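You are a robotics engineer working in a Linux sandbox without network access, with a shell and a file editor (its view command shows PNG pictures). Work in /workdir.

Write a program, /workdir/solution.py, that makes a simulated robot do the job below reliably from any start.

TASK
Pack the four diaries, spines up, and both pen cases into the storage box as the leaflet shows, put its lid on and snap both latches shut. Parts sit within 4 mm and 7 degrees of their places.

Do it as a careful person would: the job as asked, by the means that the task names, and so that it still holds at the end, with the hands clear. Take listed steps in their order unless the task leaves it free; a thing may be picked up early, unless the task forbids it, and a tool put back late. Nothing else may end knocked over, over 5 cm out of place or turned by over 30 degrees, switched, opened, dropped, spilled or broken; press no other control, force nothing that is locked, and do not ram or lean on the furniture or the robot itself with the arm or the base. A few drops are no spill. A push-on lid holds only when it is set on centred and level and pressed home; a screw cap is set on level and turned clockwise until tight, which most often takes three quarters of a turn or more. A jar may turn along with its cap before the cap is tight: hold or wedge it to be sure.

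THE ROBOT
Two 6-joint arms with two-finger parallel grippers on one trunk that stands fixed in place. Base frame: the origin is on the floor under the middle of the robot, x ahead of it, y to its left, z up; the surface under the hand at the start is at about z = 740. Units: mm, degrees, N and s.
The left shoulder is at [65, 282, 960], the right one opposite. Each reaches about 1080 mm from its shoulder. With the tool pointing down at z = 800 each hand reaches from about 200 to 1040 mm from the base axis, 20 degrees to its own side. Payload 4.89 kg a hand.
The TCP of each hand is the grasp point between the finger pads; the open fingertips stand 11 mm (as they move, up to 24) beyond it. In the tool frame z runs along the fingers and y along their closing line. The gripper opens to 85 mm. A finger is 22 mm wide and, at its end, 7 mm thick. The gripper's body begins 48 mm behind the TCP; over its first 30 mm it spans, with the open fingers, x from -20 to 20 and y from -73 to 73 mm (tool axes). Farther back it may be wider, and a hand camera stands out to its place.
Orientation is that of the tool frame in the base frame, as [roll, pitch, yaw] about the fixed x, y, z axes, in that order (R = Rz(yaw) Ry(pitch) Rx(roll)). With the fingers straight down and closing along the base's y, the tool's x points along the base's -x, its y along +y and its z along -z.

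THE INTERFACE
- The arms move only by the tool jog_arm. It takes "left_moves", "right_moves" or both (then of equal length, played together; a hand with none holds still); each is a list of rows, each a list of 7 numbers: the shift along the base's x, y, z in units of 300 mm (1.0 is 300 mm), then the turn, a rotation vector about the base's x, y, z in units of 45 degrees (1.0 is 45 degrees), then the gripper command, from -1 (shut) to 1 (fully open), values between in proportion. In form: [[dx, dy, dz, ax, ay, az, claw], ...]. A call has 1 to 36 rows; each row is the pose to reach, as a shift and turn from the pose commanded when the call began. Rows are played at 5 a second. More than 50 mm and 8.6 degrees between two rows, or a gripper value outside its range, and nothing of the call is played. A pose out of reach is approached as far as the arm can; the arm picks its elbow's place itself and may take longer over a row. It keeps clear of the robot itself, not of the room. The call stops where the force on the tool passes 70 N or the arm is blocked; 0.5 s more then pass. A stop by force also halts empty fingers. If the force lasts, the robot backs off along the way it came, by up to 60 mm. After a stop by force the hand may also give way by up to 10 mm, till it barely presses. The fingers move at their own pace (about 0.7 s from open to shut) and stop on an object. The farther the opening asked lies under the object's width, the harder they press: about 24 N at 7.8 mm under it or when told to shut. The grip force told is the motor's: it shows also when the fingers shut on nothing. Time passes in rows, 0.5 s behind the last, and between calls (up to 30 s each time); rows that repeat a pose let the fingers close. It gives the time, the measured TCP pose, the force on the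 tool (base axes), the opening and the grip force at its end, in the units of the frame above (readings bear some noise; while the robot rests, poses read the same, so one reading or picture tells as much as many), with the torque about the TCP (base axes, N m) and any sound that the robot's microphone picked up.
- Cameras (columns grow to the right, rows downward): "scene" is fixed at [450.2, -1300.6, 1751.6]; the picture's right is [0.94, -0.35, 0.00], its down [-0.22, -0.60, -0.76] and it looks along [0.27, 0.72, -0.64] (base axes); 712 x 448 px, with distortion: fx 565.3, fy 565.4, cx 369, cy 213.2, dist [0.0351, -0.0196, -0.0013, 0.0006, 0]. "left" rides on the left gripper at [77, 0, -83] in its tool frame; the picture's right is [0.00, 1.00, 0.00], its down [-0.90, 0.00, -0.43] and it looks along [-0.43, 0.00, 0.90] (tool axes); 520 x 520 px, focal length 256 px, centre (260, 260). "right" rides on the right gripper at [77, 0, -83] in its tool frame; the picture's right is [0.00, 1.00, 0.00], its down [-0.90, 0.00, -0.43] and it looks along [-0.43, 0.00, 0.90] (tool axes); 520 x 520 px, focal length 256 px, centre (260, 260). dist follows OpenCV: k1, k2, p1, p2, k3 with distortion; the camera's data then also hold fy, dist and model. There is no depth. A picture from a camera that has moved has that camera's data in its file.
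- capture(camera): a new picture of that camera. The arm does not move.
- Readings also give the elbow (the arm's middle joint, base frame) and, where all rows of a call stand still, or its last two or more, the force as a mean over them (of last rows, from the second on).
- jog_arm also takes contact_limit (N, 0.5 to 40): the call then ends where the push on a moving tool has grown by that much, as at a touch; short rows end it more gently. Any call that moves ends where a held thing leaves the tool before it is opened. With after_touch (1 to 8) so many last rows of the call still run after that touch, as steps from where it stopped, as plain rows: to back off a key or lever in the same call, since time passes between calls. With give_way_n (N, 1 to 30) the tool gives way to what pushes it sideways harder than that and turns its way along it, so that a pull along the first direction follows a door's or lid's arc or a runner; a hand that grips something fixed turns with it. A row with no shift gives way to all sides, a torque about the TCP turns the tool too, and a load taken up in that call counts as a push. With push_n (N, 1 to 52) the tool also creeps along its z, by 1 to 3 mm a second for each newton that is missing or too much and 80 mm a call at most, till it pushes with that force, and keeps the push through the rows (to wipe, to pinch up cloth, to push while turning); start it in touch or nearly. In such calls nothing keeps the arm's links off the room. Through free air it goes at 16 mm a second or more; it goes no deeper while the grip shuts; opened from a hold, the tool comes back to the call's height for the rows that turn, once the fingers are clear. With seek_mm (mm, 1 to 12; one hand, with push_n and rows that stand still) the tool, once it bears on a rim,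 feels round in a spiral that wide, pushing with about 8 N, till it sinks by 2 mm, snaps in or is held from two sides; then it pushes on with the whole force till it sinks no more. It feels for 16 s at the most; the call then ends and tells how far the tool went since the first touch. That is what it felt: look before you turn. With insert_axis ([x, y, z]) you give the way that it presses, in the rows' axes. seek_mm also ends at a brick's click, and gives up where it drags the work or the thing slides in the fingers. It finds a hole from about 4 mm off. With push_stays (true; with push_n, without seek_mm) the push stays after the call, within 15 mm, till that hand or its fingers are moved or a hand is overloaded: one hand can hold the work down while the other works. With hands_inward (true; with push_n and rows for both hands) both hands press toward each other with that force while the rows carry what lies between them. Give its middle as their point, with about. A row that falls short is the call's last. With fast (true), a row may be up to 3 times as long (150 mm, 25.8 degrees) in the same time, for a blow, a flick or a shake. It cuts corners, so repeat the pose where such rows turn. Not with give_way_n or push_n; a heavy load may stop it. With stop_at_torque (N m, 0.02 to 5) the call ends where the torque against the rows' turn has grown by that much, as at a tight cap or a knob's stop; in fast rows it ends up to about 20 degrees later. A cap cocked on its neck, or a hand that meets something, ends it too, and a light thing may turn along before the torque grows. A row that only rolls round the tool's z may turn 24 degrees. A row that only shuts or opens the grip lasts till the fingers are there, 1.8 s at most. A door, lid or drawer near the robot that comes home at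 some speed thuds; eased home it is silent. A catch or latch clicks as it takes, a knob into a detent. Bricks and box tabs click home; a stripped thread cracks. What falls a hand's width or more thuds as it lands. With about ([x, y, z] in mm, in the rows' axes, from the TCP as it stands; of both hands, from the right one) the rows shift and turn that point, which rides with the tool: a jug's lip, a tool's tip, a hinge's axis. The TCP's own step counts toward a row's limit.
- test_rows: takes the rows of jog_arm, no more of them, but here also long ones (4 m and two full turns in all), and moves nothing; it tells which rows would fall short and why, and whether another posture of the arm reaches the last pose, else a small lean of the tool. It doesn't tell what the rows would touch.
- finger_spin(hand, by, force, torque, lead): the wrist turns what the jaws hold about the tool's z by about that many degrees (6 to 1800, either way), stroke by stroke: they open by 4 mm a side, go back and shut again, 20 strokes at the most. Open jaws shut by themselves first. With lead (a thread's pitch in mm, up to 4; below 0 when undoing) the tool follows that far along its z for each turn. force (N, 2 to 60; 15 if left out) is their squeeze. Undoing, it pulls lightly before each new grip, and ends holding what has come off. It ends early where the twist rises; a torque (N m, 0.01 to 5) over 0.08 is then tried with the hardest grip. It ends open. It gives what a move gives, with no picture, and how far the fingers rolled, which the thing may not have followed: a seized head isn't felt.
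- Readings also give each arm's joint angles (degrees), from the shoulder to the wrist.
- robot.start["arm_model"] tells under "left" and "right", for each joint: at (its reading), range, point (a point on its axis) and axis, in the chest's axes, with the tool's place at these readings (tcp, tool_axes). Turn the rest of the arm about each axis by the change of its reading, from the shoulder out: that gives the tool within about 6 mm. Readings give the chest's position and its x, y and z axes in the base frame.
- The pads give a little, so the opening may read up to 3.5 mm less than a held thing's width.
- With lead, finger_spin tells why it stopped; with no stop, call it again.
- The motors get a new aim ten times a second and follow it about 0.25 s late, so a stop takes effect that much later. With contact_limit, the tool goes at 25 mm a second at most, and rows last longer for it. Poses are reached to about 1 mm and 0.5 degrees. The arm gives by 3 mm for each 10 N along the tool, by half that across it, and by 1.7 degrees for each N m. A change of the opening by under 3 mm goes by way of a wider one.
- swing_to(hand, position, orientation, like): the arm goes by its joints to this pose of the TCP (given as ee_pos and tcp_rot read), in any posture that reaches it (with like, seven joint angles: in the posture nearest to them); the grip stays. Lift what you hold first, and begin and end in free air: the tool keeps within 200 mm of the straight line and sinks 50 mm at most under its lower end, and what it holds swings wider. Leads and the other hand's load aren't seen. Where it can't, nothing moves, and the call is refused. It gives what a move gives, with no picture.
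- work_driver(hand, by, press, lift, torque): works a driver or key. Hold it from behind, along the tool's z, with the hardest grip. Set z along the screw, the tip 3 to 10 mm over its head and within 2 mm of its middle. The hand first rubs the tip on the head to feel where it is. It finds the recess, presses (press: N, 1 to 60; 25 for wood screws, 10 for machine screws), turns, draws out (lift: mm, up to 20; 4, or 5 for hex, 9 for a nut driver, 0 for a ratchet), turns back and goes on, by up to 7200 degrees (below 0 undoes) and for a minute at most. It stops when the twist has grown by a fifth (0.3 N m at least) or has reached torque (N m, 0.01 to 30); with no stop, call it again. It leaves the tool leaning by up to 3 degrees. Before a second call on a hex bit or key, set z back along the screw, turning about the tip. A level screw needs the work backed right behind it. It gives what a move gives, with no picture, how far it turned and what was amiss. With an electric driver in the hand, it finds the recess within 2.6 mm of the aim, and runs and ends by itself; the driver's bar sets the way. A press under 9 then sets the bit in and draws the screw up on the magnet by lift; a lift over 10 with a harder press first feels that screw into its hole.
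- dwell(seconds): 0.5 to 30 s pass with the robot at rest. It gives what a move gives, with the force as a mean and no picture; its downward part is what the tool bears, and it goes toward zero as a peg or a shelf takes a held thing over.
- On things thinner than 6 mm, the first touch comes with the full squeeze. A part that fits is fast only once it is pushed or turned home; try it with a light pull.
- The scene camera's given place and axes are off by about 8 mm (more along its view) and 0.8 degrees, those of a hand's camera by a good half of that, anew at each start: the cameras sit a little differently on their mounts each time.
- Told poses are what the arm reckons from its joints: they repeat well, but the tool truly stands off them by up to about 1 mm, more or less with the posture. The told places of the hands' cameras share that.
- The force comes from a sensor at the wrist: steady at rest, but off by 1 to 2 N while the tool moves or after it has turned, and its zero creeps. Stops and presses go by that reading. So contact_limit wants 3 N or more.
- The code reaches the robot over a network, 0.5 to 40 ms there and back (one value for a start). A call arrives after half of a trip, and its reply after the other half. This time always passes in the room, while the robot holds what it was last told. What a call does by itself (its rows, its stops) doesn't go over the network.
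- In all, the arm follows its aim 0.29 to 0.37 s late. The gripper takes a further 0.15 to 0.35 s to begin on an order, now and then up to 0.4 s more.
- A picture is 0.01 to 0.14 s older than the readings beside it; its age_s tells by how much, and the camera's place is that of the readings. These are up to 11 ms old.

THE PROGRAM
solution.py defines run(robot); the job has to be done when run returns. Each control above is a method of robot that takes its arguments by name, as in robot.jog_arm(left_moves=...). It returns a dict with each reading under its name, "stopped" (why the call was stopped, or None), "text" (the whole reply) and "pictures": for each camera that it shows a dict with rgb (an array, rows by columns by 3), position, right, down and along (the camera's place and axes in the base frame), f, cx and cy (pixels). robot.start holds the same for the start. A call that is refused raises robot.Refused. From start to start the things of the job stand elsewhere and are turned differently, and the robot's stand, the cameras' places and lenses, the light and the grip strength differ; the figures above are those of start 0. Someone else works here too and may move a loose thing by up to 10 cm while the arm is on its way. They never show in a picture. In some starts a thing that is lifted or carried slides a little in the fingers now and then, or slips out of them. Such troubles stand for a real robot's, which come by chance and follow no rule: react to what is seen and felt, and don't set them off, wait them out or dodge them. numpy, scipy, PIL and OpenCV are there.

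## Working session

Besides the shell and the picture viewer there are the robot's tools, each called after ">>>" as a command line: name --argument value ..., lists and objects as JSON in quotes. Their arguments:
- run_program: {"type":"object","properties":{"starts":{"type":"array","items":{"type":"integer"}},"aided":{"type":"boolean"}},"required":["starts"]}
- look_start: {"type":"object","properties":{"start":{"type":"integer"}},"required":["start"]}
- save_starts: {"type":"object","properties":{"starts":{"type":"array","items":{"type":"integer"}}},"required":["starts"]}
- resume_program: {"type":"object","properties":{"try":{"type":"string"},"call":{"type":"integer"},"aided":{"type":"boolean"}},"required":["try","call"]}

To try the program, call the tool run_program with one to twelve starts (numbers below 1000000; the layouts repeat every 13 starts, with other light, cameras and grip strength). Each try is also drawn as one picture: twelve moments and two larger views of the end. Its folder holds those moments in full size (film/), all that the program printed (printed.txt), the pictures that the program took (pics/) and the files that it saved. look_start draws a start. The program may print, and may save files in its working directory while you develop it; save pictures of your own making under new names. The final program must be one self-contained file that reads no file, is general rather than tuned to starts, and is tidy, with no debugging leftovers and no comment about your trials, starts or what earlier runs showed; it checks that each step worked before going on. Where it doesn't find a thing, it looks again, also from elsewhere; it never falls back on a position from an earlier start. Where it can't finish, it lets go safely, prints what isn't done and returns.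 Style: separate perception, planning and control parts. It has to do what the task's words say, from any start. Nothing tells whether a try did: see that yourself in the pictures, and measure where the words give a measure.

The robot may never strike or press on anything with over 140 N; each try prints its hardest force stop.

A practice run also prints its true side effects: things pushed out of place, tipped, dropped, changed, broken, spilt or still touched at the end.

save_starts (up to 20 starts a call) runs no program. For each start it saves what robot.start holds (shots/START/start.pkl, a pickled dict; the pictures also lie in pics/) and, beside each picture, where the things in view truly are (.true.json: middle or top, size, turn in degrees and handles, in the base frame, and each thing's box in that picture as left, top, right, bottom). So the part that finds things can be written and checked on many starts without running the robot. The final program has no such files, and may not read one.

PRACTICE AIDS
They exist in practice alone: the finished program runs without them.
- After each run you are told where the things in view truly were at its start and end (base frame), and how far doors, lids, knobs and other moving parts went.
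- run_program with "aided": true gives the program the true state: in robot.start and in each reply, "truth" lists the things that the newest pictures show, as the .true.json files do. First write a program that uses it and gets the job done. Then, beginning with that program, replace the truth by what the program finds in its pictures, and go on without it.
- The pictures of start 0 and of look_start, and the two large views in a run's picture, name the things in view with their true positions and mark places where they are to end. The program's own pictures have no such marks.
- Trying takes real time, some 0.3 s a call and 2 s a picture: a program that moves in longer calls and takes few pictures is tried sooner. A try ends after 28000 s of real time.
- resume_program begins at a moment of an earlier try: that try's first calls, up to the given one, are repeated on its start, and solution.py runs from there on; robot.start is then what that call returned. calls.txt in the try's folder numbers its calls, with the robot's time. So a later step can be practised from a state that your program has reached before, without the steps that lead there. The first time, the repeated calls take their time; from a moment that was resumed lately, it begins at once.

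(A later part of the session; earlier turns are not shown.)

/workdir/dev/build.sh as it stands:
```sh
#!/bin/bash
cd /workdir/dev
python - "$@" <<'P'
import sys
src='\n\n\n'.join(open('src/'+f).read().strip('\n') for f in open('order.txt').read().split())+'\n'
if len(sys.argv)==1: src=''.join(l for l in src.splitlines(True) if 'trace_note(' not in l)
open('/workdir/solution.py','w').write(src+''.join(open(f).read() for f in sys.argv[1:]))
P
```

View /workdir/runs/042_start3014/film.png

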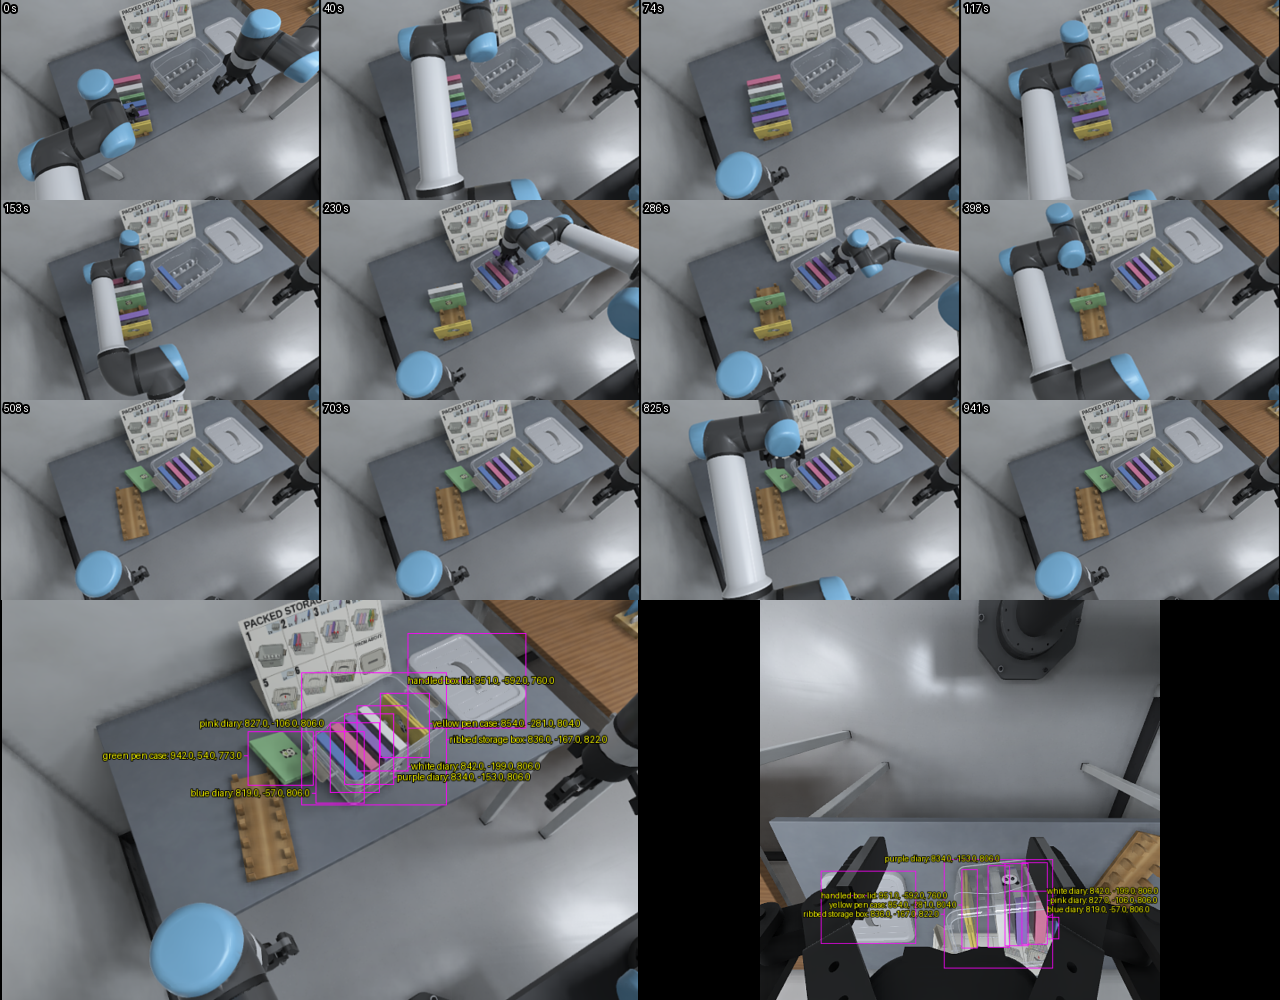

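View /workdir/runs/042_start3004/film.png

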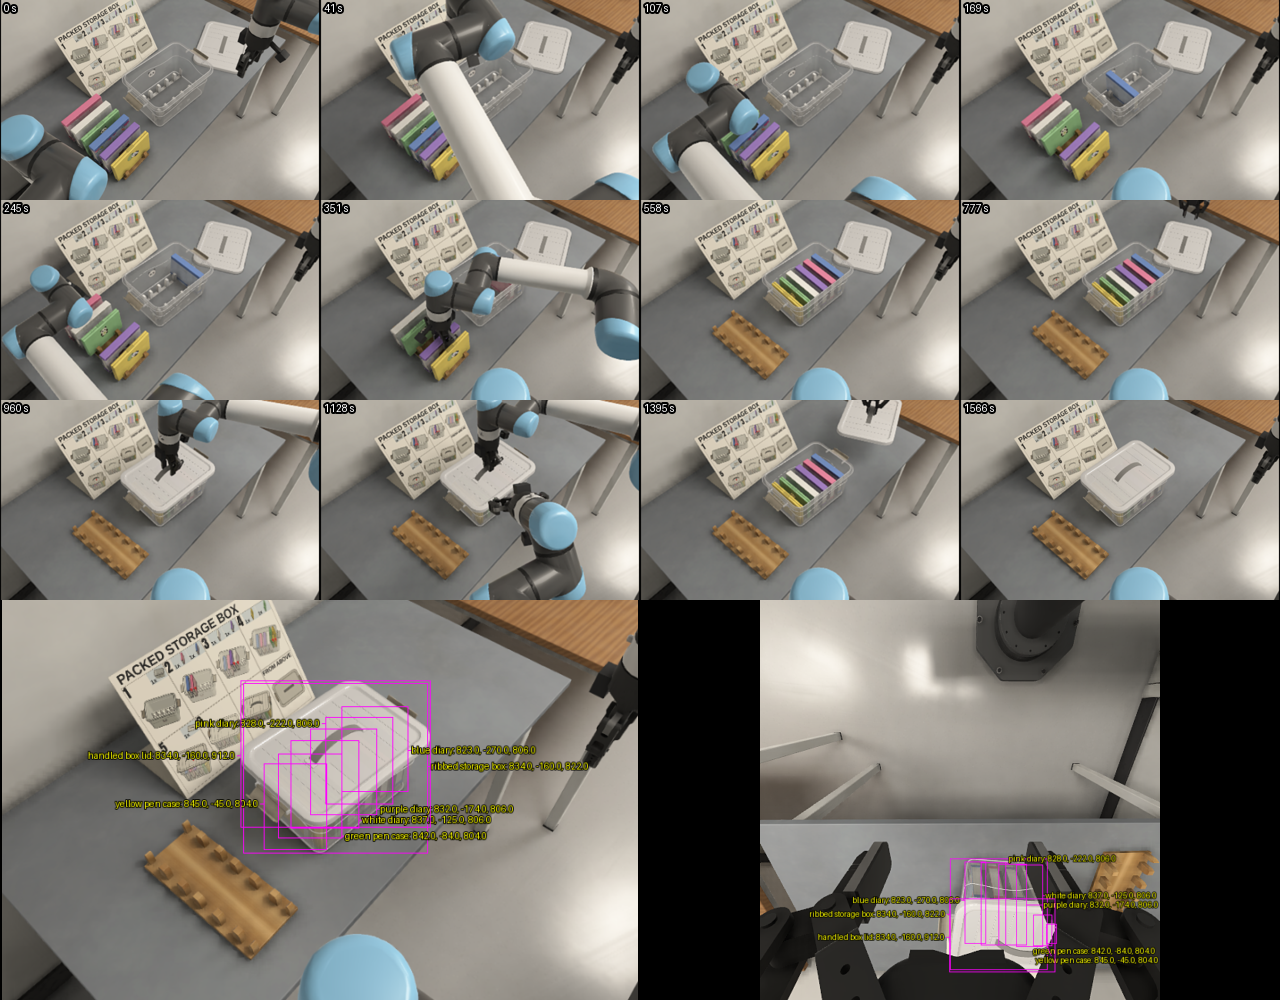

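```bash
cd /workdir/dev; cat src/f_job.py
```

```text
# ======================================================================================
# Control: looking
# ======================================================================================

LOOKOUTS = [np.array([x, y, TABLE]) for x in (830, 950, 720) for y in (-200, 100, -620, 300, -800)]


def other_side(side):
    return next(other for other in SIDES if other != side)


class Workplace:
    """Both hands, and what is known about the table: moves the cameras to keep that up to date."""

    def __init__(self, robot):
        self.hands = {side: Hand(robot, side) for side in SIDES}
        self.scene = Scene()

    def park(self, side):
        if not close(self.hands[side].pose, parking(side), 10, 5):
            self.hands[side].travel(self.scene, parking(side))

    def alone(self, side):
        """This hand, with the other one out of its way."""
        self.park(other_side(side))
        return self.hands[side]

    def view_of(self, hand, target, distance, turn=0.0, slope=0.0):
        tool = viewpoint(self.scene, hand.side, target, distance, turn, slope)
        if tool is None:
            raise Trouble(f"the {hand.side} camera can't be brought over {np.round(target[:2])}")
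        hand.travel(self.scene, tool)
        if hand.opening < 85:
            hand.grip(85)
        return hand.look()

    def view_over(self, target, distance, turn=0.0):
        hand = self.alone("left" if target[1] > -30 else "right")
        return self.view_of(hand, target, distance, turn)

    def overviews(self, poses=(), lookouts=LOOKOUTS):
        """Views from above: first of these poses, each from two sides, then of the whole table."""
        for pose in poses:
            yield self.view_over(np.append(pose[:2, 3], TABLE), 520)
            yield self.view_over(np.append(pose[:2, 3], TABLE), 430, 90)
        for target in lookouts:
            yield self.view_over(target, 520)

    def calibrate_cameras(self):
        """Finds the box, how each camera sits on its hand, and which end of the box is which."""
        self.scene = Scene()
        for hand in self.hands.values():
            hand.mount = hand.told_mount.copy()
        for first in self.overviews():
            rough = sight_box(first)
            if rough.good(0.7, 100):
                break
        else:
            raise Trouble("the box is nowhere to be seen")
        self.scene.box = frame(*rough.pose[:2, 3], TABLE, yaw=heading(rough.pose))
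        for side in ("right", "left"):
            hand, middle = self.alone(side), self.scene.box[:3, 3] + (0, 0, 80)
            views = [first] if first.mount is hand.mount else [
                self.view_of(hand, middle + (0, 150 * SIDES[side], 0), 440)]
            views += [self.view_of(hand, middle, *way)
                      for way in ((330, -115, 0), (300, 0, 25), (290, 115, 0))]
            box, misses = calibrate(views, self.scene.box)
            trace_note("calibration", None, str(np.round(misses, 2).tolist()), rib_contrast(views, box))
            if max(misses) > 0.8:
                raise Trouble(f"the {side} camera's views of the box do not agree")
            self.scene.box = box if rib_contrast(views, box) > 0 else box @ frame(yaw=180)

    def see_box(self, view, held=()):
        """Takes the box's pose from this view; tells whether it could."""
        box = find_box(view, [*self.scene.blocks(), *held], self.scene.box)
        if box is not None:
            self.scene = self.scene.with_box(box)
        return box is not None

    def see(self, view, thing):
        """Takes a thing's pose from this view; tells whether it is about where it was."""
        pose = find_thing(view, thing, self.scene.without(thing).blocks(), self.scene.places[thing])
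        if pose is not None:
            self.scene.record(thing, pose)
        return pose is not None

    def seek_box(self, views, held=()):
        """Finds the box, by its lid if that is on, and returns the first view that shows it."""
        for view in views:
            if self.scene.lid_is_on():
                before = self.scene.places[LID]
                lid = find_thing(view, LID, (), before, 200, 45)
                if lid is not None:
                    self.scene = self.scene.with_box(lid @ inv(before) @ self.scene.box)
                    return view
            elif self.see_box(view, held):
                return view
        raise Trouble("the box is nowhere to be seen")

    def look_at_box(self):
        return self.seek_box(self.overviews([self.scene.box]))

    def scan(self, things, lookouts=()):
        """Looks for these things where they were last seen; returns those that were not found."""
        missing = list(things)
        for view in self.overviews((self.scene.places[thing] for thing in things
                                    if thing in missing and thing in self.scene.places), lookouts):
            for thing in list(missing):
                if not (thing in self.scene.places and self.see(view, thing)):
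                    pose = find_anywhere(view, thing, self.scene)
                    if pose is None:
                        continue
                    self.scene.record(thing, pose)
                missing.remove(thing)
            if not missing:
                break
        return missing

    def seek(self, things):
        """Finds these things, wherever they stand on the table."""
        missing = self.scan(things, LOOKOUTS)
        if missing:
            raise Trouble(f"not seen standing anywhere: {', '.join(t.name for t in missing)}")

    def seek_lost(self, thing):
        """Finds a missing thing. A part that is askew in its slot still counts as lost over it."""
        spot = self.scene.at(self.scene.lost_over[thing])
        self.scene.places[thing] = spot
        for turn in (0, 90):
            view = self.view_over(spot[:3, 3], 380, turn)
            pose = find_thing(view, thing, (), spot, 110, 24)
            if pose is None:
                pose = find_askew(view, thing, spot)
            if pose is not None:
                self.scene.record(thing, pose)
                break
        else:
            self.seek([thing])
        pose = self.scene.places[thing]
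        if thing is LID or stands_in(spot, pose) or not stands_in(spot, pose, 85, 60, 60, 20):
            del self.scene.lost_over[thing]

    def survey(self):
        """Looks afresh at everything that is not under the lid."""
        if LID not in self.scene.lost_over:
            self.look_at_box()
            scene = self.scene
            if not scene.lid_is_on():
                known = [thing for thing in scene.places if thing not in scene.lost_over]
                racked = [part for part in known if part is not LID and part in scene.stands
                          and stands_in(scene.stands[part], scene.places[part])]
                self.scan(known)
                scene.follow_rack(racked)
        for thing in list(self.scene.lost_over):
            self.seek_lost(thing)


# ======================================================================================
# Control: carrying
# ======================================================================================

class Mover:
    """Takes one thing up and sets it down again."""

    def __init__(self, work, thing):
        self.work, self.thing = work, thing
        self.hand = self.grip = None

    def run(self):
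        """Carries the thing one stage toward its home or, if it is askew, stands it up."""
        try:
            askew_in = self.work.scene.lost_over.get(self.thing)
            goal = self.take(self.approach()) if askew_in is None else self.straighten(askew_in)
            if not self.shift(goal):
                self.carry(goal)
            self.verify()
        except Trouble:
            self.let_go()
            raise

    def draw_rack(self):
        """Pulls the rack a little toward the robot by this part, which stays in its slot."""
        try:
            self.take(self.approach())
            way = -frame(yaw=heading(facing(self.pose, np.eye(4))))[:3, 0]
            for distance in (40, -6):
                self.hand.follow([frame(*distance * way) @ self.hand.pose], 3, contact_limit=25)
        finally:
            self.let_go()

    @property
    def pose(self):
        """Of the thing in the fingers."""
        return self.hand.pose @ inv(self.grip)

    def over(self, tool):
        return hovering(self.hand.side, tool, 160 if self.thing is LID else 85)

    def holding(self):
        return self.hand.opening == 0 and -4.5 < self.hand.width - self.thing.grip < 2

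    def check_hold(self):
        if not self.holding():
            raise Trouble(f"the {self.thing.name} is not in the fingers")

    def approach(self):
        """Hovers over the thing, as often as it turns out to stand a little off."""
        work, thing = self.work, self.thing
        for _ in range(4):
            carry, place = plan_carry(work.scene, thing), work.scene.places[thing]
            if carry is None:
                raise Trouble(f"no hand can carry the {thing.name} from where it is")
            self.hand, self.grip = work.alone(carry.side), carry.grip
            self.hand.travel(work.scene, self.over(carry.dock.meeting(place, carry.grip)))
            if not work.see(self.hand.look(), thing):
                break
            if close(place, work.scene.places[thing], 3.5, 1.5):
                return carry
        raise Trouble(f"the {thing.name} is not where it was seen before")

    def take(self, carry):
        thing, hand, dock = self.thing, self.hand, carry.dock
        place = self.work.scene.places[thing]
        meeting = dock.meeting(place, self.grip)
        hand.grip(thing.grip + dock.spare)
        stopped = hand.follow([self.over(meeting), meeting], 5, 2, contact_limit=6)
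        if stopped and not close(hand.pose, meeting, 8 if thing is LID else 3, 3):
            raise Trouble(f"the fingers met something on their way down to the {thing.name}")
        if dock.tilt:
            hand.grip(thing.grip + 3)
            hand.move([place @ dock.offset(thing) @ self.grip], 3)
        self.squeeze()
        return carry.goal

    def straighten(self, spot):
        """Takes a leaning part: feels down round its spine and leads that back over the slot."""
        scene, thing, slot = self.work.scene, self.thing, self.work.scene.at(spot)
        carry = next(best_carries(scene.without(thing), thing, slot, [spot]), None)
        if carry is None:
            raise Trouble(f"no hand gets at the leaning {thing.name}")
        hand = self.hand = self.work.alone(carry.side)
        self.grip = carry.grip

        def tool(*offset):
            return hovering(hand.side, carry.dock.meeting(slot @ frame(*offset), self.grip), 0)

        x, y, z = (inv(slot) @ scene.places[thing])[:3, 3]
        hand.travel(scene, self.over(tool(x, y, z)))
        hand.grip(thing.grip + 16)
        hand.follow([tool(x, y, z)], 3, 2, contact_limit=4)
        z += hand.pose[2, 3] - tool(x, y, z)[2, 3] + 2.5
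        hand.follow([tool(x, y, z)], 3)
        hand.grip(thing.grip + 9)
        hand.follow([tool(-4 * np.sign(x), y, z), tool(0, y, z)], 3, 2, contact_limit=7)
        hand.follow([tool(0, y, 0)], 3, 2, contact_limit=4)
        self.squeeze()
        return spot

    def squeeze(self):
        self.hand.grip(0)
        self.check_hold()
        self.work.scene = self.work.scene.without(self.thing)
        self.work.scene.lost_over.pop(self.thing, None)

    def shift(self, goal):
        """Sets a part right that is in its goal's slot already, without lifting it out."""
        place, dock = self.work.scene.at(goal), self.docking(goal)
        if self.thing is LID or dock is None or not close(self.pose, place, 20, 15):
            return False
        seat = place @ dock.offset(self.thing) @ self.grip
        self.hand.follow(frame(z=7) @ [self.hand.pose, seat], 2, 1, contact_limit=12)
        return self.seat(goal, dock)

    def carry(self, goal):
        """Lifts the thing and brings it to the goal; in trouble, back to where it stood."""
        origin = nearest_spot(self.work.scene, self.thing, self.pose)
        self.lift()
        try:
            self.put(goal)
        except Trouble:
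            if self.holding():
                self.rise()
                self.put(origin)
            raise

    def lift(self):
        way = ascent(self.hand.side, self.thing, self.pose, self.grip, 40)
        stopped = self.hand.follow(way, 7, 2, contact_limit=12)
        self.check_hold()
        if stopped:
            raise Trouble(f"the {self.thing.name} caught on something")

    def side_views(self):
        """Views of the box by the other hand, which keeps its distance."""
        work = self.work
        for slope, distance in ((55, 500), (42, 560)):
            yield work.view_of(work.hands[other_side(self.hand.side)],
                               work.scene.box[:3, 3] + (0, 0, 100), distance, 0, slope)

    def inspect(self, with_box):
        """Measures how the thing sits in the fingers and, if asked, where the box is."""
        self.check_hold()
        views = [self.hand.look()]
        if self.thing is LID and with_box:
            views.append(next(self.side_views()))
        grip = find_in_hand(views, self.thing, self.hand.pose, self.grip)
        if grip is not None:
            self.grip = grip
        if with_box:
            self.work.seek_box(itertools.chain(views[-1:], self.side_views()),
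                               [solid(self.thing, self.pose)])

    def docking(self, spot):
        """The dock for setting the thing down at this spot as it sits in the fingers, or None."""
        scene = self.work.scene
        docks, costs = best_docks(scene, self.hand.side, self.thing, scene.at(spot),
                                  self.grip[None], False)
        return docks[0] if np.isfinite(costs[0]) else None

    def put(self, goal):
        """Sets the thing down at the goal or, failing that, at the nearest spare spot."""
        scene = self.work.scene
        spots = nearest_first(scene, spare_spots(scene, self.thing), scene.at(goal))
        tries = ((spot, aside) for spot in (goal, *spots) for aside in (0, 3, -3)
                 if self.docking(spot))
        if not any(self.lower(spot, aside) for spot, aside in itertools.islice(tries, 7)):
            raise Trouble(f"the {self.thing.name} can't be set down")

    def lower(self, spot, aside):
        """One try, with a fresh look at each stage; it ends let go, or lifted clear again."""
        work, thing = self.work, self.thing
        hand, dock, stage = work.alone(self.hand.side), self.docking(spot), 0

        def way():
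            return way_down(hand.side, thing, work.scene.at(spot) @ frame(x=aside), dock, self.grip)

        hand.travel(work.scene, way()[0], load_points(thing, self.grip))
        for _ in range(6):
            self.inspect(spot.in_box)
            dock = self.docking(spot)
            if dock is None:
                break
            top, *between, mouth = way()
            if not close(hand.pose, (top, mouth)[stage], 22, 12):
                self.rise()
                work.alone(hand.side).travel(work.scene, top, load_points(thing, self.grip))
                stage = 0
            elif stage == 0:
                if hand.follow([top, *between, mouth], 5, 1.5, contact_limit=6):
                    break
                stage = 1
            else:
                if not hand.follow([mouth], 2, 1, contact_limit=6) and self.seat(spot, dock):
                    return True
                break
        work.scene.balked[spot] += 1
        self.rise()
        return False

    def rise(self):
        self.check_hold()
        if self.pose[2, 3] < CARRY_HEIGHT:
            self.hand.move(ascent(self.hand.side, self.thing, self.pose, self.grip, 40), 10, 3)

    def seat(self, spot, dock):
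        """Lowers the thing till it bears and lets go, unless it was stopped too high up."""
        thing, hand, place = self.thing, self.hand, self.work.scene.at(spot)
        seated = place @ dock.offset(thing)
        seat = seated @ self.grip
        if not hand.follow([frame(z=7) @ seat], 5, 1.5, contact_limit=6):
            hand.follow([frame(z=0 if dock.rise else -10) @ seat], 1.2, 1, contact_limit=4.5)
        limit = 4.5 if thing is LID else 11
        if self.pose[2, 3] - seated[2, 3] > limit:
            self.inspect(False)
        self.check_hold()
        trace_note("seat", thing, inv(seated) @ self.pose, (dock.tilt, dock.rise))
        if self.pose[2, 3] - seated[2, 3] > limit:
            return False
        hand.grip(thing.grip + dock.spare)
        self.work.scene.places[thing] = place
        hand.move([self.over(hand.pose)], 8, 3)
        return True

    def verify(self):
        """Sees where the thing has come to stand, and the box with it."""
        work, thing, view = self.work, self.thing, self.hand.look()
        if thing is LID:
            work.see_box(next(self.side_views()))
        elif work.scene.in_box(work.scene.places[thing]):
            work.seek_box(itertools.chain([view], work.overviews([work.scene.box])))
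        if not work.see(view, thing):
            raise Trouble(f"the {thing.name} is not seen where it was set down")

    def let_go(self):
        """Frees the hand after a failed step: what it still holds is lowered till it bears."""
        scene, thing, hand = self.work.scene, self.thing, self.hand
        last = scene.places[thing] if thing in scene.places else self.pose
        scene.lost_over.setdefault(thing, nearest_spot(scene, thing, last))
        if hand is None:
            return
        if self.holding():
            hand.follow([frame(z=TABLE - 5 - self.pose[2, 3]) @ hand.pose], 4, contact_limit=5)
        if hand.opening == 0 and hand.width > 3:
            hand.grip(hand.width + 7)
        hand.withdraw()


# ======================================================================================
# Control: the job
# ======================================================================================

class Job:
    def __init__(self, robot):
        self.work = Workplace(robot)
        self.tries = dict.fromkeys((*PARTS, LID), 0)

    def steps(self):
        """What is to be done, in order."""
        yield "finding the box", self.work.calibrate_cameras
        yield "finding the parts and the lid", functools.partial(self.work.seek, (*PARTS, LID))
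        yield "bringing the rack within reach", self.bring_rack_near
        yield "bringing the box within reach", self.bring_box_near
        for part in PARTS:
            yield f"packing the {part.name}", functools.partial(self.place, part)
        yield "checking the packed box", self.check_packing
        yield "putting the lid on", functools.partial(self.place, LID)
        yield "shutting the first latch", functools.partial(self.shut_latch, 1)
        yield "shutting the second latch", functools.partial(self.shut_latch, -1)

    def insist(self, name, step):
        """Does a step, and after trouble looks round and starts it again."""
        for attempt in range(5):
            try:
                if attempt and self.work.scene.places:
                    self.work.survey()
                step()
                return True
            except Trouble as trouble:
                print(f"While {name}: {trouble}.")
                trace_note("TROUBLE", None, str(trouble), None)
        return False

    def do(self):
        """Returns the steps that are left undone."""
        steps = list(self.steps())
        while steps and self.insist(*steps[0]):
            steps.pop(0)
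        for side, hand in self.work.hands.items():
            try:
                hand.withdraw()
                self.work.park(side)
            except Trouble as trouble:
                print(f"While withdrawing: {trouble}.")
        return [name for name, _ in steps]

    def bring_rack_near(self):
        if not rack_within_reach(self.work.scene):
            Mover(self.work, PARTS[0]).draw_rack()
            self.work.survey()

    def bring_box_near(self):
        """Drags the box a little where a latch or a slot is out of reach."""
        work = self.work
        for _ in range(4):
            drag = None if box_within_reach(work.scene, 8) else plan_drag(work.scene)
            if drag is None:
                return
            (side, tools), box = drag, work.scene.box
            hand = work.alone(side)
            hand.travel(work.scene, hovering(side, tools[0], 120))
            work.seek_box(itertools.chain([hand.look()], work.overviews([box])))
            if not close(box, work.scene.box, 3, 1):
                continue
            hand.grip(22)
            if not hand.follow([hovering(side, tools[0], 30), tools[0]], 5, 2, contact_limit=6):
                hand.grip(0)
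                hand.follow(tools[1:], 3, 1.5, contact_limit=25)
                hand.grip(22)
            hand.withdraw()
            work.look_at_box()

    def place(self, thing):
        """Carries the thing home, by way of other spots if need be, and sees that it is there.

        At first it has to be well inside the allowed 4 mm; after some tries, just inside will do.
        """
        while not self.work.scene.is_home(thing, 2.7 if self.tries[thing] < 4 else 3.7):
            if self.tries[thing] >= 10:
                raise Trouble(f"the {thing.name} does not stay in its place")
            self.tries[thing] += 1
            Mover(self.work, thing).run()

    def check_packing(self):
        """Sees all parts in the box once more before the lid hides them."""
        work = self.work
        view = work.look_at_box()
        doubtful = [part for part in PARTS if not work.see(view, part)]
        if doubtful:
            work.seek(doubtful)
        for part in PARTS:
            if not work.scene.is_home(part, 3.2):
                self.place(part)

    def shut_latch(self, end):
        """Works the latch till it has clicked and is seen shut, or twice is seen shut."""
        work, sightings = self.work, 0
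        work.look_at_box()
        for _ in range(3):
            press = self.stroke(end, press_stroke, self.stroke(end, lift_stroke))
            clicked = work.hands[press.side].clicked
            seen = latch_is_shut(work.look_at_box(), work.scene.hinge(end))
            sightings += seen
            if seen and (clicked or sightings > 1):
                work.scene.shut |= {end}
                return
        raise Trouble("the latch does not snap")

    def stroke(self, end, shape, after=None):
        """Makes a stroke at a latch, gently, and returns it. A press goes on till the click."""
        work = self.work
        stroke = plan_stroke(work.scene, end, shape, after)
        if stroke is None:
            raise Trouble("the latch is out of reach")
        hand, hinge = work.alone(stroke.side), work.scene.hinge(end)
        tools, inward = hinge @ stroke.tools, frame(*-2.5 * hinge[:3, 0])
        hand.clicked = False
        hand.grip(0)
        hand.travel(work.scene, tools[0])
        stopped = hand.follow(tools[1:-1], 2.5, 2, contact_limit=9)
        for _ in range(3):
            if shape is press_stroke and not (stopped or hand.clicked):
                stopped = hand.follow([inward @ hand.pose], 2.5, contact_limit=9)
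                trace_note("stroke further", None, hand.clicked, None)
        trace_note("stroke", None, (end, hand.side, round(float(stroke.cost), 1)), hand.clicked)
        finished = close(hand.pose, tools[-2], 12, 10)
        hand.follow([tools[-1] @ inv(tools[-2]) @ hand.pose], 5, contact_limit=12)
        if shape is lift_stroke and not finished:
            raise Trouble("the fingers were stopped before the latch was up")
        return stroke


def run(robot):
    undone = Job(robot).do()
    print(f"Not done: {', '.join(undone)}." if undone else "The box is packed and latched.")
```

```bash
cd /workdir/dev; ./build.sh dbg.py; cat dbg.py; cat src/a_scene.py; ls ../runs/042_start3014/pics | tr '\n' ' '
```

```text
# ---------------- debug layer ----------------
import pickle, time, traceback, sys
np.set_printoptions(precision=1, suppress=True, linewidth=200)
DBG = dict(truth={}, log=[], n=0, t=0, out=open('dbg.txt', 'w'))
def six(T): return np.r_[T[:3,3],Rotation.from_matrix(T[:3,:3]).as_euler('xyz',degrees=True)]
def dprint(*a): print(f"[{DBG['n']} {DBG['t']:.0f}s]", *a, file=DBG['out'], flush=True)
def tru(thing):
    t=DBG['truth'].get('ribbed storage box' if thing is None else 'handled box lid' if thing is LID else thing.name)
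    return t
def vs(thing,pose):
    t=tru(thing)
    if not t or t['n']<DBG['n']-1: return ''
    c=transform(inv(pose),[t['centre']])[0]-(0,0,82.5 if thing is None else 19.7 if thing is LID else thing.size[2]/2)
    return f"true-est {c} yaw {(t['yaw']+(90 if thing is LID else 0)-heading(pose)+90)%180-90:.1f} tilt {t['tilt']}/{slant(pose):.1f}"
def trace_note(kind, thing, r, extra):
    name = thing.name[:6] if thing else ''
    if isinstance(r, Fit):
        e = six(extra) if kind=='hand' else '' if extra is None else f'{extra:.2f}'
        dprint('   ', kind, name, f"sup {r.support:.2f} n {r.found} d {r.doubt:.1f}", e, vs(thing, r.pose) or six(r.pose)[[0,1,2,5]])
    elif isinstance(r, np.ndarray): dprint(' ', kind, name, six(r), extra or '')
    else: dprint(' ', kind, name, r, extra)
    return r
class Spy:
    def __init__(s, robot): s.r=robot; s.Refused=robot.Refused; s.start=robot.start; s.note(robot.start)
    def note(s, r):
        DBG['t']=r.get('t',DBG['t'])
        if 'left_ee_pos' in r: DBG['r']=r
        R=DBG['r']
        for t in r.get('truth') or []:
            old=DBG['truth'].get(t['name']); new=DBG['truth'][t['name']]=dict(t,n=DBG['n'],held=None)
            th=next((p for p in PARTS if p.name==t['name']), LID if 'lid' in t['name'] else None)
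            for side in SIDES:
                c=transform(inv(frame(*R[side+'_ee_pos'],*R[side+'_tcp_rot'])),[t['centre']])[0]
                if th and abs(c[1])<10 and np.linalg.norm(c)<110 and R[side+'_grip_force']>5 and R[side+'_width']>8: new['held']=c
            if old is None or 'latch' in t['name']: continue
            if new['held'] is not None and old['held'] is not None:
                if np.linalg.norm(new['held']-old['held'])>2.6: dprint('!!SLID',t['name'],old['held'],'->',new['held'],'tilt',old['tilt'],t['tilt'],'since',old['n'])
            elif new['held'] is None and np.linalg.norm(np.subtract(t['centre'],old['centre']))>(7 if old['held'] is None else 15):
                dprint('!!MOVED' if old['held'] is None else '!!FELL',t['name'],old['centre'],old['yaw'],'->',t['centre'],t['yaw'],'tilt',t['tilt'],'since',old['n'])
    def __getattr__(s, name):
        def call(**k):
            r=getattr(s.r,name)(**k); DBG['n']+=1; s.note(r)
            if r.get('stopped') or r.get('heard'):
                side='left' if 'left_moves' in k else 'right'
                dprint('STOP' if r.get('stopped') else 'HEARD', side, r.get('stopped'), r.get('heard'), r.get(side+'_ee_pos'), r.get(side+'_ft_force'), r.get(side+'_width'))
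            return r
        return call
_View=View
class View(_View):
    def __init__(s, picture, mount, tool, opening):
        super().__init__(picture, mount, tool, opening)
        DBG['log'].append(dict(n=DBG['n'],picture={k:v for k,v in picture.items()},mount=mount,tool=tool,width=opening,truth=dict(DBG['truth']),
            scene=dump_scene(DBG['work'].scene)))
def dump_scene(sc): return dict(box=sc.box,places={t.name:p for t,p in sc.places.items()},stands={t.name:p for t,p in sc.stands.items()},shut=sc.shut)
_Workplace=Workplace
class Workplace(_Workplace):
    def __init__(s, robot): super().__init__(robot); DBG['work']=s
_plan_carry=plan_carry
def plan_carry(scene, thing):
    t0=time.time(); c=_plan_carry(scene, thing)
    if c:
        g=c.grip; tip=g[:3,3]+24*g[:3,2]
        dprint(f"PLAN {thing.name} {c.side} cost {c.cost:.1f} lean {math.degrees(math.atan2(g[1,2],-g[2,2])):.0f} tip {tip} cam {transform(g,[CAMERA])[0]} {c.dock.tilt},{c.dock.spare} -> {c.goal.owner.name} {c.goal.in_box} {c.goal.turn} ({time.time()-t0:.1f}s)")
    return c
_inspect=Mover.inspect
def _i(s,with_box):
    k=len(DBG['log']); g=s.grip; _inspect(s,with_box)
    DBG['log'][k].update(held=s.thing.name,nominal=g)
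Mover.inspect=_i
_find_box=find_box
def find_box(view,blocks,around):
    p=_find_box(view,blocks,around)
    if p is None: dprint('    box NOT SEEN')
    else: trace_note('box',None,replace(fit(box_tracer(view,blocks),p,FLAT,(2,)),pose=p),None)
    return p
_is_home=Scene.is_home
def _ih(s,thing,within):
    d=inv(s.home(thing))@facing(s.places[thing],s.home(thing))
    if np.linalg.norm(d[:3,3])<20: dprint('  home',thing.name[:6],six(d)[[0,1,5]])
    return _is_home(s,thing,within)
Scene.is_home=_ih
_run=run
def run(robot):
    try: globals().get('EXPERIMENT',_run)(Spy(robot))
    except Exception: dprint(traceback.format_exc()); print(traceback.format_exc()[-150:])
    finally: pickle.dump(DBG['log'],open('log.pkl','wb'))
def solid(thing, pose):
    """A thing as a block: the pose of its middle and its half sizes."""
    half = np.array(thing.size) / 2
    return pose @ frame(z=half[2]), half


def block_points(thing):
    """Points all along a thing's edges, in its frame."""
    x, y, z = thing.size
    axes = [np.linspace(a, b, 2 + int((b - a) // 15))
            for a, b in ((-x / 2, x / 2), (-y / 2, y / 2), (0, z))]
    points = combinations(*axes).T
    outermost = (points == points.min(axis=0)) | (points == points.max(axis=0))
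    return points[outermost.sum(axis=1) >= 2]


def stands_in(slot, pose, across=6, along=16, above=8, turn=4):
    """Whether a part at this pose is in the slot, within these bounds."""
    offset = inv(slot) @ facing(pose, slot)
    return (np.abs(offset[:3, 3]) < (across, along, above)).all() and abs(heading(offset)) < turn


@dataclass(frozen=True)
class Spot:
    """Where a thing can be set down: a thing's home in the box, or the place it was found at."""
    owner: Thing
    in_box: bool
    turn: float = 0.0
    along: float = 0.0          # from the middle of the slot


@dataclass
class Scene:
    """Where things were last seen. What a hand holds is not among the places."""
    box: np.ndarray | None = None
    places: dict = field(default_factory=dict)
    stands: dict = field(default_factory=dict)      # the rack's slots and the lid's first place
    shut: frozenset = frozenset()                   # the box's ends (1, -1) whose latch is shut
    lost_over: dict = field(default_factory=dict)   # the spot at which a missing thing last was
    balked: Counter = field(default_factory=Counter)    # failed tries to set down, for each spot

    def without(self, thing):
        return replace(self, places={t: p for t, p in self.places.items() if t != thing})

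    def with_box(self, box):
        """The scene with the box, and what is in or on it, at another pose."""
        shift = box @ inv(self.box)
        return replace(self, box=box, places={thing: shift @ pose if self.in_box(pose) else pose
                                              for thing, pose in self.places.items()})

    def packed(self):
        return replace(self, places={thing: self.home(thing) for thing in (*PARTS, LID)})

    def record(self, thing, pose):
        """Notes a pose. Where a thing was first found is its stand; closer looks refine that.

        An outline looks the same after a half turn, so the thing is taken to face as it did
        before; in the rack the parts stand with their fronts toward the robot.
        """
        pose = self.places[thing] = facing(pose, self.places.get(thing, np.eye(4)))
        stand = self.stands.get(thing, pose)
        if not self.in_box(pose) and (thing is LID or stands_in(stand, pose)):
            self.stands[thing] = pose

    def follow_rack(self, parts):
        """Moves the rack's slots if these parts, which stood in their own, have all moved alike."""
        if len(parts) > 1:
            shift = self.places[parts[0]] @ inv(self.stands[parts[0]])
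            if all(stands_in(shift @ self.stands[part], self.places[part]) for part in parts):
                for part in self.stands.keys() - {LID}:
                    self.stands[part] = shift @ self.stands[part]

    def in_box(self, pose):
        return bool((np.abs((inv(self.box) @ pose)[:2, 3]) < TOP_BEAD[:2]).all())

    def lid_is_on(self):
        return LID in self.places and self.in_box(self.places[LID])

    def is_home(self, thing, within):
        pose, home = self.places[thing], self.home(thing)
        return close(home, facing(pose, home) if thing is LID else pose, within, 3)

    def home(self, thing):
        return self.box @ (frame(z=LID_SEAT, yaw=90) if thing is LID
                           else frame(x=thing.slot, z=BOX_FLOOR))

    def at(self, spot):
        pose = self.home(spot.owner) if spot.in_box else self.stands[spot.owner]
        return pose @ frame(y=spot.along, yaw=spot.turn)

    def hinge(self, end):
        """A latch's frame: x outward, y along the hinge."""
        return self.box @ frame(yaw=90 - 90 * end) @ frame(x=HINGE[0], z=HINGE[1])

    def blocks(self):
        """All that is opaque; the box itself is clear."""
        blocks = [solid(thing, pose) for thing, pose in self.places.items()]
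        blocks += [(pose @ frame(z=RACK_PEGS / 2 - RACK_FLOOR), np.array([27, 65, RACK_PEGS / 2]))
                   for thing, pose in self.stands.items() if thing is not LID]
        if self.box is not None:
            rise = 13 if self.lid_is_on() else 0        # an open latch may stand up by then
            blocks += [(self.hinge(end) @ frame(x=14, z=rise - 7),
                        np.array([17, LATCH_HALF, rise + 9])) for end in {1, -1} - self.shut]
        return blocks


000_left.json 000_left.png 000_right.json 000_right.png 000_scene.json 000_scene.png 006_right.json 006_right.png 010_right.json 010_right.png 014_right.json 014_right.png 018_right.json 018_right.png 025_left.json 025_left.png 030_left.json 030_left.png 035_left.json 035_left.png 040_left.json 040_left.png 047_right.json 047_right.png 054_left.json 054_left.png 058_left.json 058_left.png 067_left.json 067_left.png 070_left.json 070_left.png 077_left.json 077_left.png 081_left.json 081_left.png 090_left.json 090_left.png 093_left.json 093_left.png 100_left.json 100_left.png 106_right.json 106_right.png 114_right.json 114_right.png 117_right.json 117_right.png 124_right.json 124_right.png 127_right.json 127_right.png 138_right.json 138_right.png 140_right.json 140_right.png 147_right.json 147_right.png 150_right.json 150_right.png 159_right.json 159_right.png 161_right.json 161_right.png 168_right.json 168_right.png 171_right.json 171_right.png 181_right.json 181_right.png 184_right.json 184_right.png 188_right.json 188_right.png 191_right.json 191_right.png 198_left.json 198_left.png 203_right.json 203_right.png 213_right.json 213_right.png 216_right.json 216_right.png 219_right.json 219_right.png 223_right.json 223_right.png 228_left.json 228_left.png 231_left.json 231_left.png 234_left.json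 234_left.png 238_left.json 238_left.png 243_right.json 243_right.png 248_left.json 248_left.png 254_right.json 254_right.png 259_left.json 259_left.png 265_right.json 265_right.png 268_right.json 268_right.png 272_left.json 272_left.png 278_right.json 278_right.png 283_left.json 283_left.png 288_right.json 288_right.png 292_right.json 292_right.png 297_left.json 297_left.png 302_right.json 302_right.png 308_left.json 308_left.png 313_right.json 313_right.png 316_right.json 316_right.png 319_right.json 319_right.png 322_right.json 322_right.png 326_right.json 326_right.png 331_left.json 331_left.png 334_left.json 334_left.png 337_left.json 337_left.png 340_left.json 340_left.png 346_right.json 346_right.png 351_left.json 351_left.png 356_right.json 356_right.png 362_left.json 362_left.png 367_right.json 367_right.png 370_right.json 370_right.png 375_left.json 375_left.png 381_right.json 381_right.png 386_left.json 386_left.png 391_right.json 391_right.png 394_right.json 394_right.png 400_left.json 400_left.png 405_right.json 405_right.png 410_left.json 410_left.png 415_right.json 415_right.png 418_right.json 418_right.png 422_right.json 422_right.png 425_right.json 425_right.png 428_right.json 428_right.png 433_left.json 433_left.png 436_left.json 436_left.png 439_left.json 439_left.png 442_left.json 442_left.png 448_right.json 448_right.png 451_right.json 451_right.png 
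```

>>> run_program --starts '[3004,3014]' --aided true

```text
start 3004: the program ran to its end; ended at 1452 s after 700 calls; force stops 0; side effects: none; picture: runs/043_start3004/film.png
truly, at the start (base frame, mm): ribbed storage box middle [835.0, -160.0, 822.0], turned 85.0 degrees; blue diary middle [827.0, 165.0, 812.0], turned -179.0 degrees; pink diary middle [976.0, 169.0, 812.0], turned -179.0 degrees; purple diary middle [774.0, 164.0, 812.0], turned -179.0 degrees; white diary middle [923.0, 168.0, 812.0], turned -179.0 degrees; green pen case middle [875.0, 166.0, 810.0], turned -179.0 degrees; yellow pen case middle [726.0, 162.0, 810.0], turned -179.0 degrees; handled box lid middle [832.0, -590.0, 760.0], turned -68.0 degrees; left ribbed box latch middle [817.0, -344.0, 876.0], turned to 120.0 degrees (shut 0.0, open 120.0); book rack middle [854.0, 166.0, 762.0], turned 1.0 degrees; right ribbed box latch middle [852.0, 25.0, 876.0], turned to 120.0 degrees (shut 0.0, open 120.0)
truly, at the end (base frame, mm): ribbed storage box middle [835.0, -159.0, 822.0], turned 85.0 degrees; blue diary middle [823.0, -270.0, 806.0], turned -95.0 degrees; pink diary middle [829.0, -221.0, 806.0], turned -95.0 degrees; purple diary middle [832.0, -172.0, 806.0], turned -96.0 degrees; white diary middle [837.0, -125.0, 806.0], turned -95.0 degrees; green pen case middle [842.0, -83.0, 804.0], turned -95.0 degrees; yellow pen case middle [845.0, -44.0, 804.0], turned -95.0 degrees; handled box lid middle [835.0, -159.0, 912.0], turned 84.0 degrees
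truly, parts that move: left ribbed box latch turns from 0 (shut) to 120 (open) degrees: 120 at the start, 120 to 120 on the way, 120 at the end; right ribbed box latch turns from 0 (shut) to 120 (open) degrees: 120 at the start, 120 to 120 on the way, 120 at the end
While putting the lid on: the lid is not in the fingers.
While putting the lid on: the lid does not stay in its place.
While putting the lid on: the lid does not stay in its place.
While putting the lid on: the lid does not stay in its place.
While putting the lid on: the lid does not stay in its place.
Not done: putting the lid on, shutting the first latch, shutting the second latch.

start 3014: the program ran to its end; ended at 648 s after 264 calls; force stops 0; side effects: none; picture: runs/043_start3014/film.png
truly, at the start (base frame, mm): ribbed storage box middle [836.0, -167.0, 822.0], turned -81.0 degrees; blue diary middle [770.0, 191.0, 812.0], turned 166.0 degrees; pink diary middle [914.0, 154.0, 812.0], turned 166.0 degrees; purple diary middle [719.0, 204.0, 812.0], turned 166.0 degrees; white diary middle [863.0, 167.0, 812.0], turned 166.0 degrees; green pen case middle [817.0, 179.0, 810.0], turned 166.0 degrees; yellow pen case middle [672.0, 216.0, 810.0], turned 166.0 degrees; handled box lid middle [951.0, -592.0, 760.0], turned -178.0 degrees; left ribbed box latch middle [807.0, 16.0, 876.0], turned to 120.0 degrees (shut 0.0, open 120.0); book rack middle [796.0, 184.0, 762.0], turned -14.0 degrees
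truly, at the end (base frame, mm): ribbed storage box middle [836.0, -166.0, 822.0], turned -81.0 degrees; blue diary middle [817.0, -57.0, 806.0], turned 99.0 degrees; pink diary middle [826.0, -106.0, 806.0], turned 99.0 degrees; purple diary middle [834.0, -153.0, 806.0], turned 99.0 degrees; white diary middle [840.0, -200.0, 806.0], turned 99.0 degrees; green pen case middle [847.0, -243.0, 804.0], turned 99.0 degrees; yellow pen case middle [855.0, -281.0, 804.0], turned 99.0 degrees; handled box lid middle [836.0, -166.0, 912.0], turned -81.0 degrees
truly, parts that move: left ribbed box latch turns from 0 (shut) to 120 (open) degrees: 120 at the start, -0 to 120 on the way, -0 at the end; right ribbed box latch turns from 0 (shut) to 120 (open) degrees: 120 at the start, -0 to 120 on the way, -0 at the end
While packing the blue diary: the blue diary is not in the fingers.
The box is packed and latched.
```

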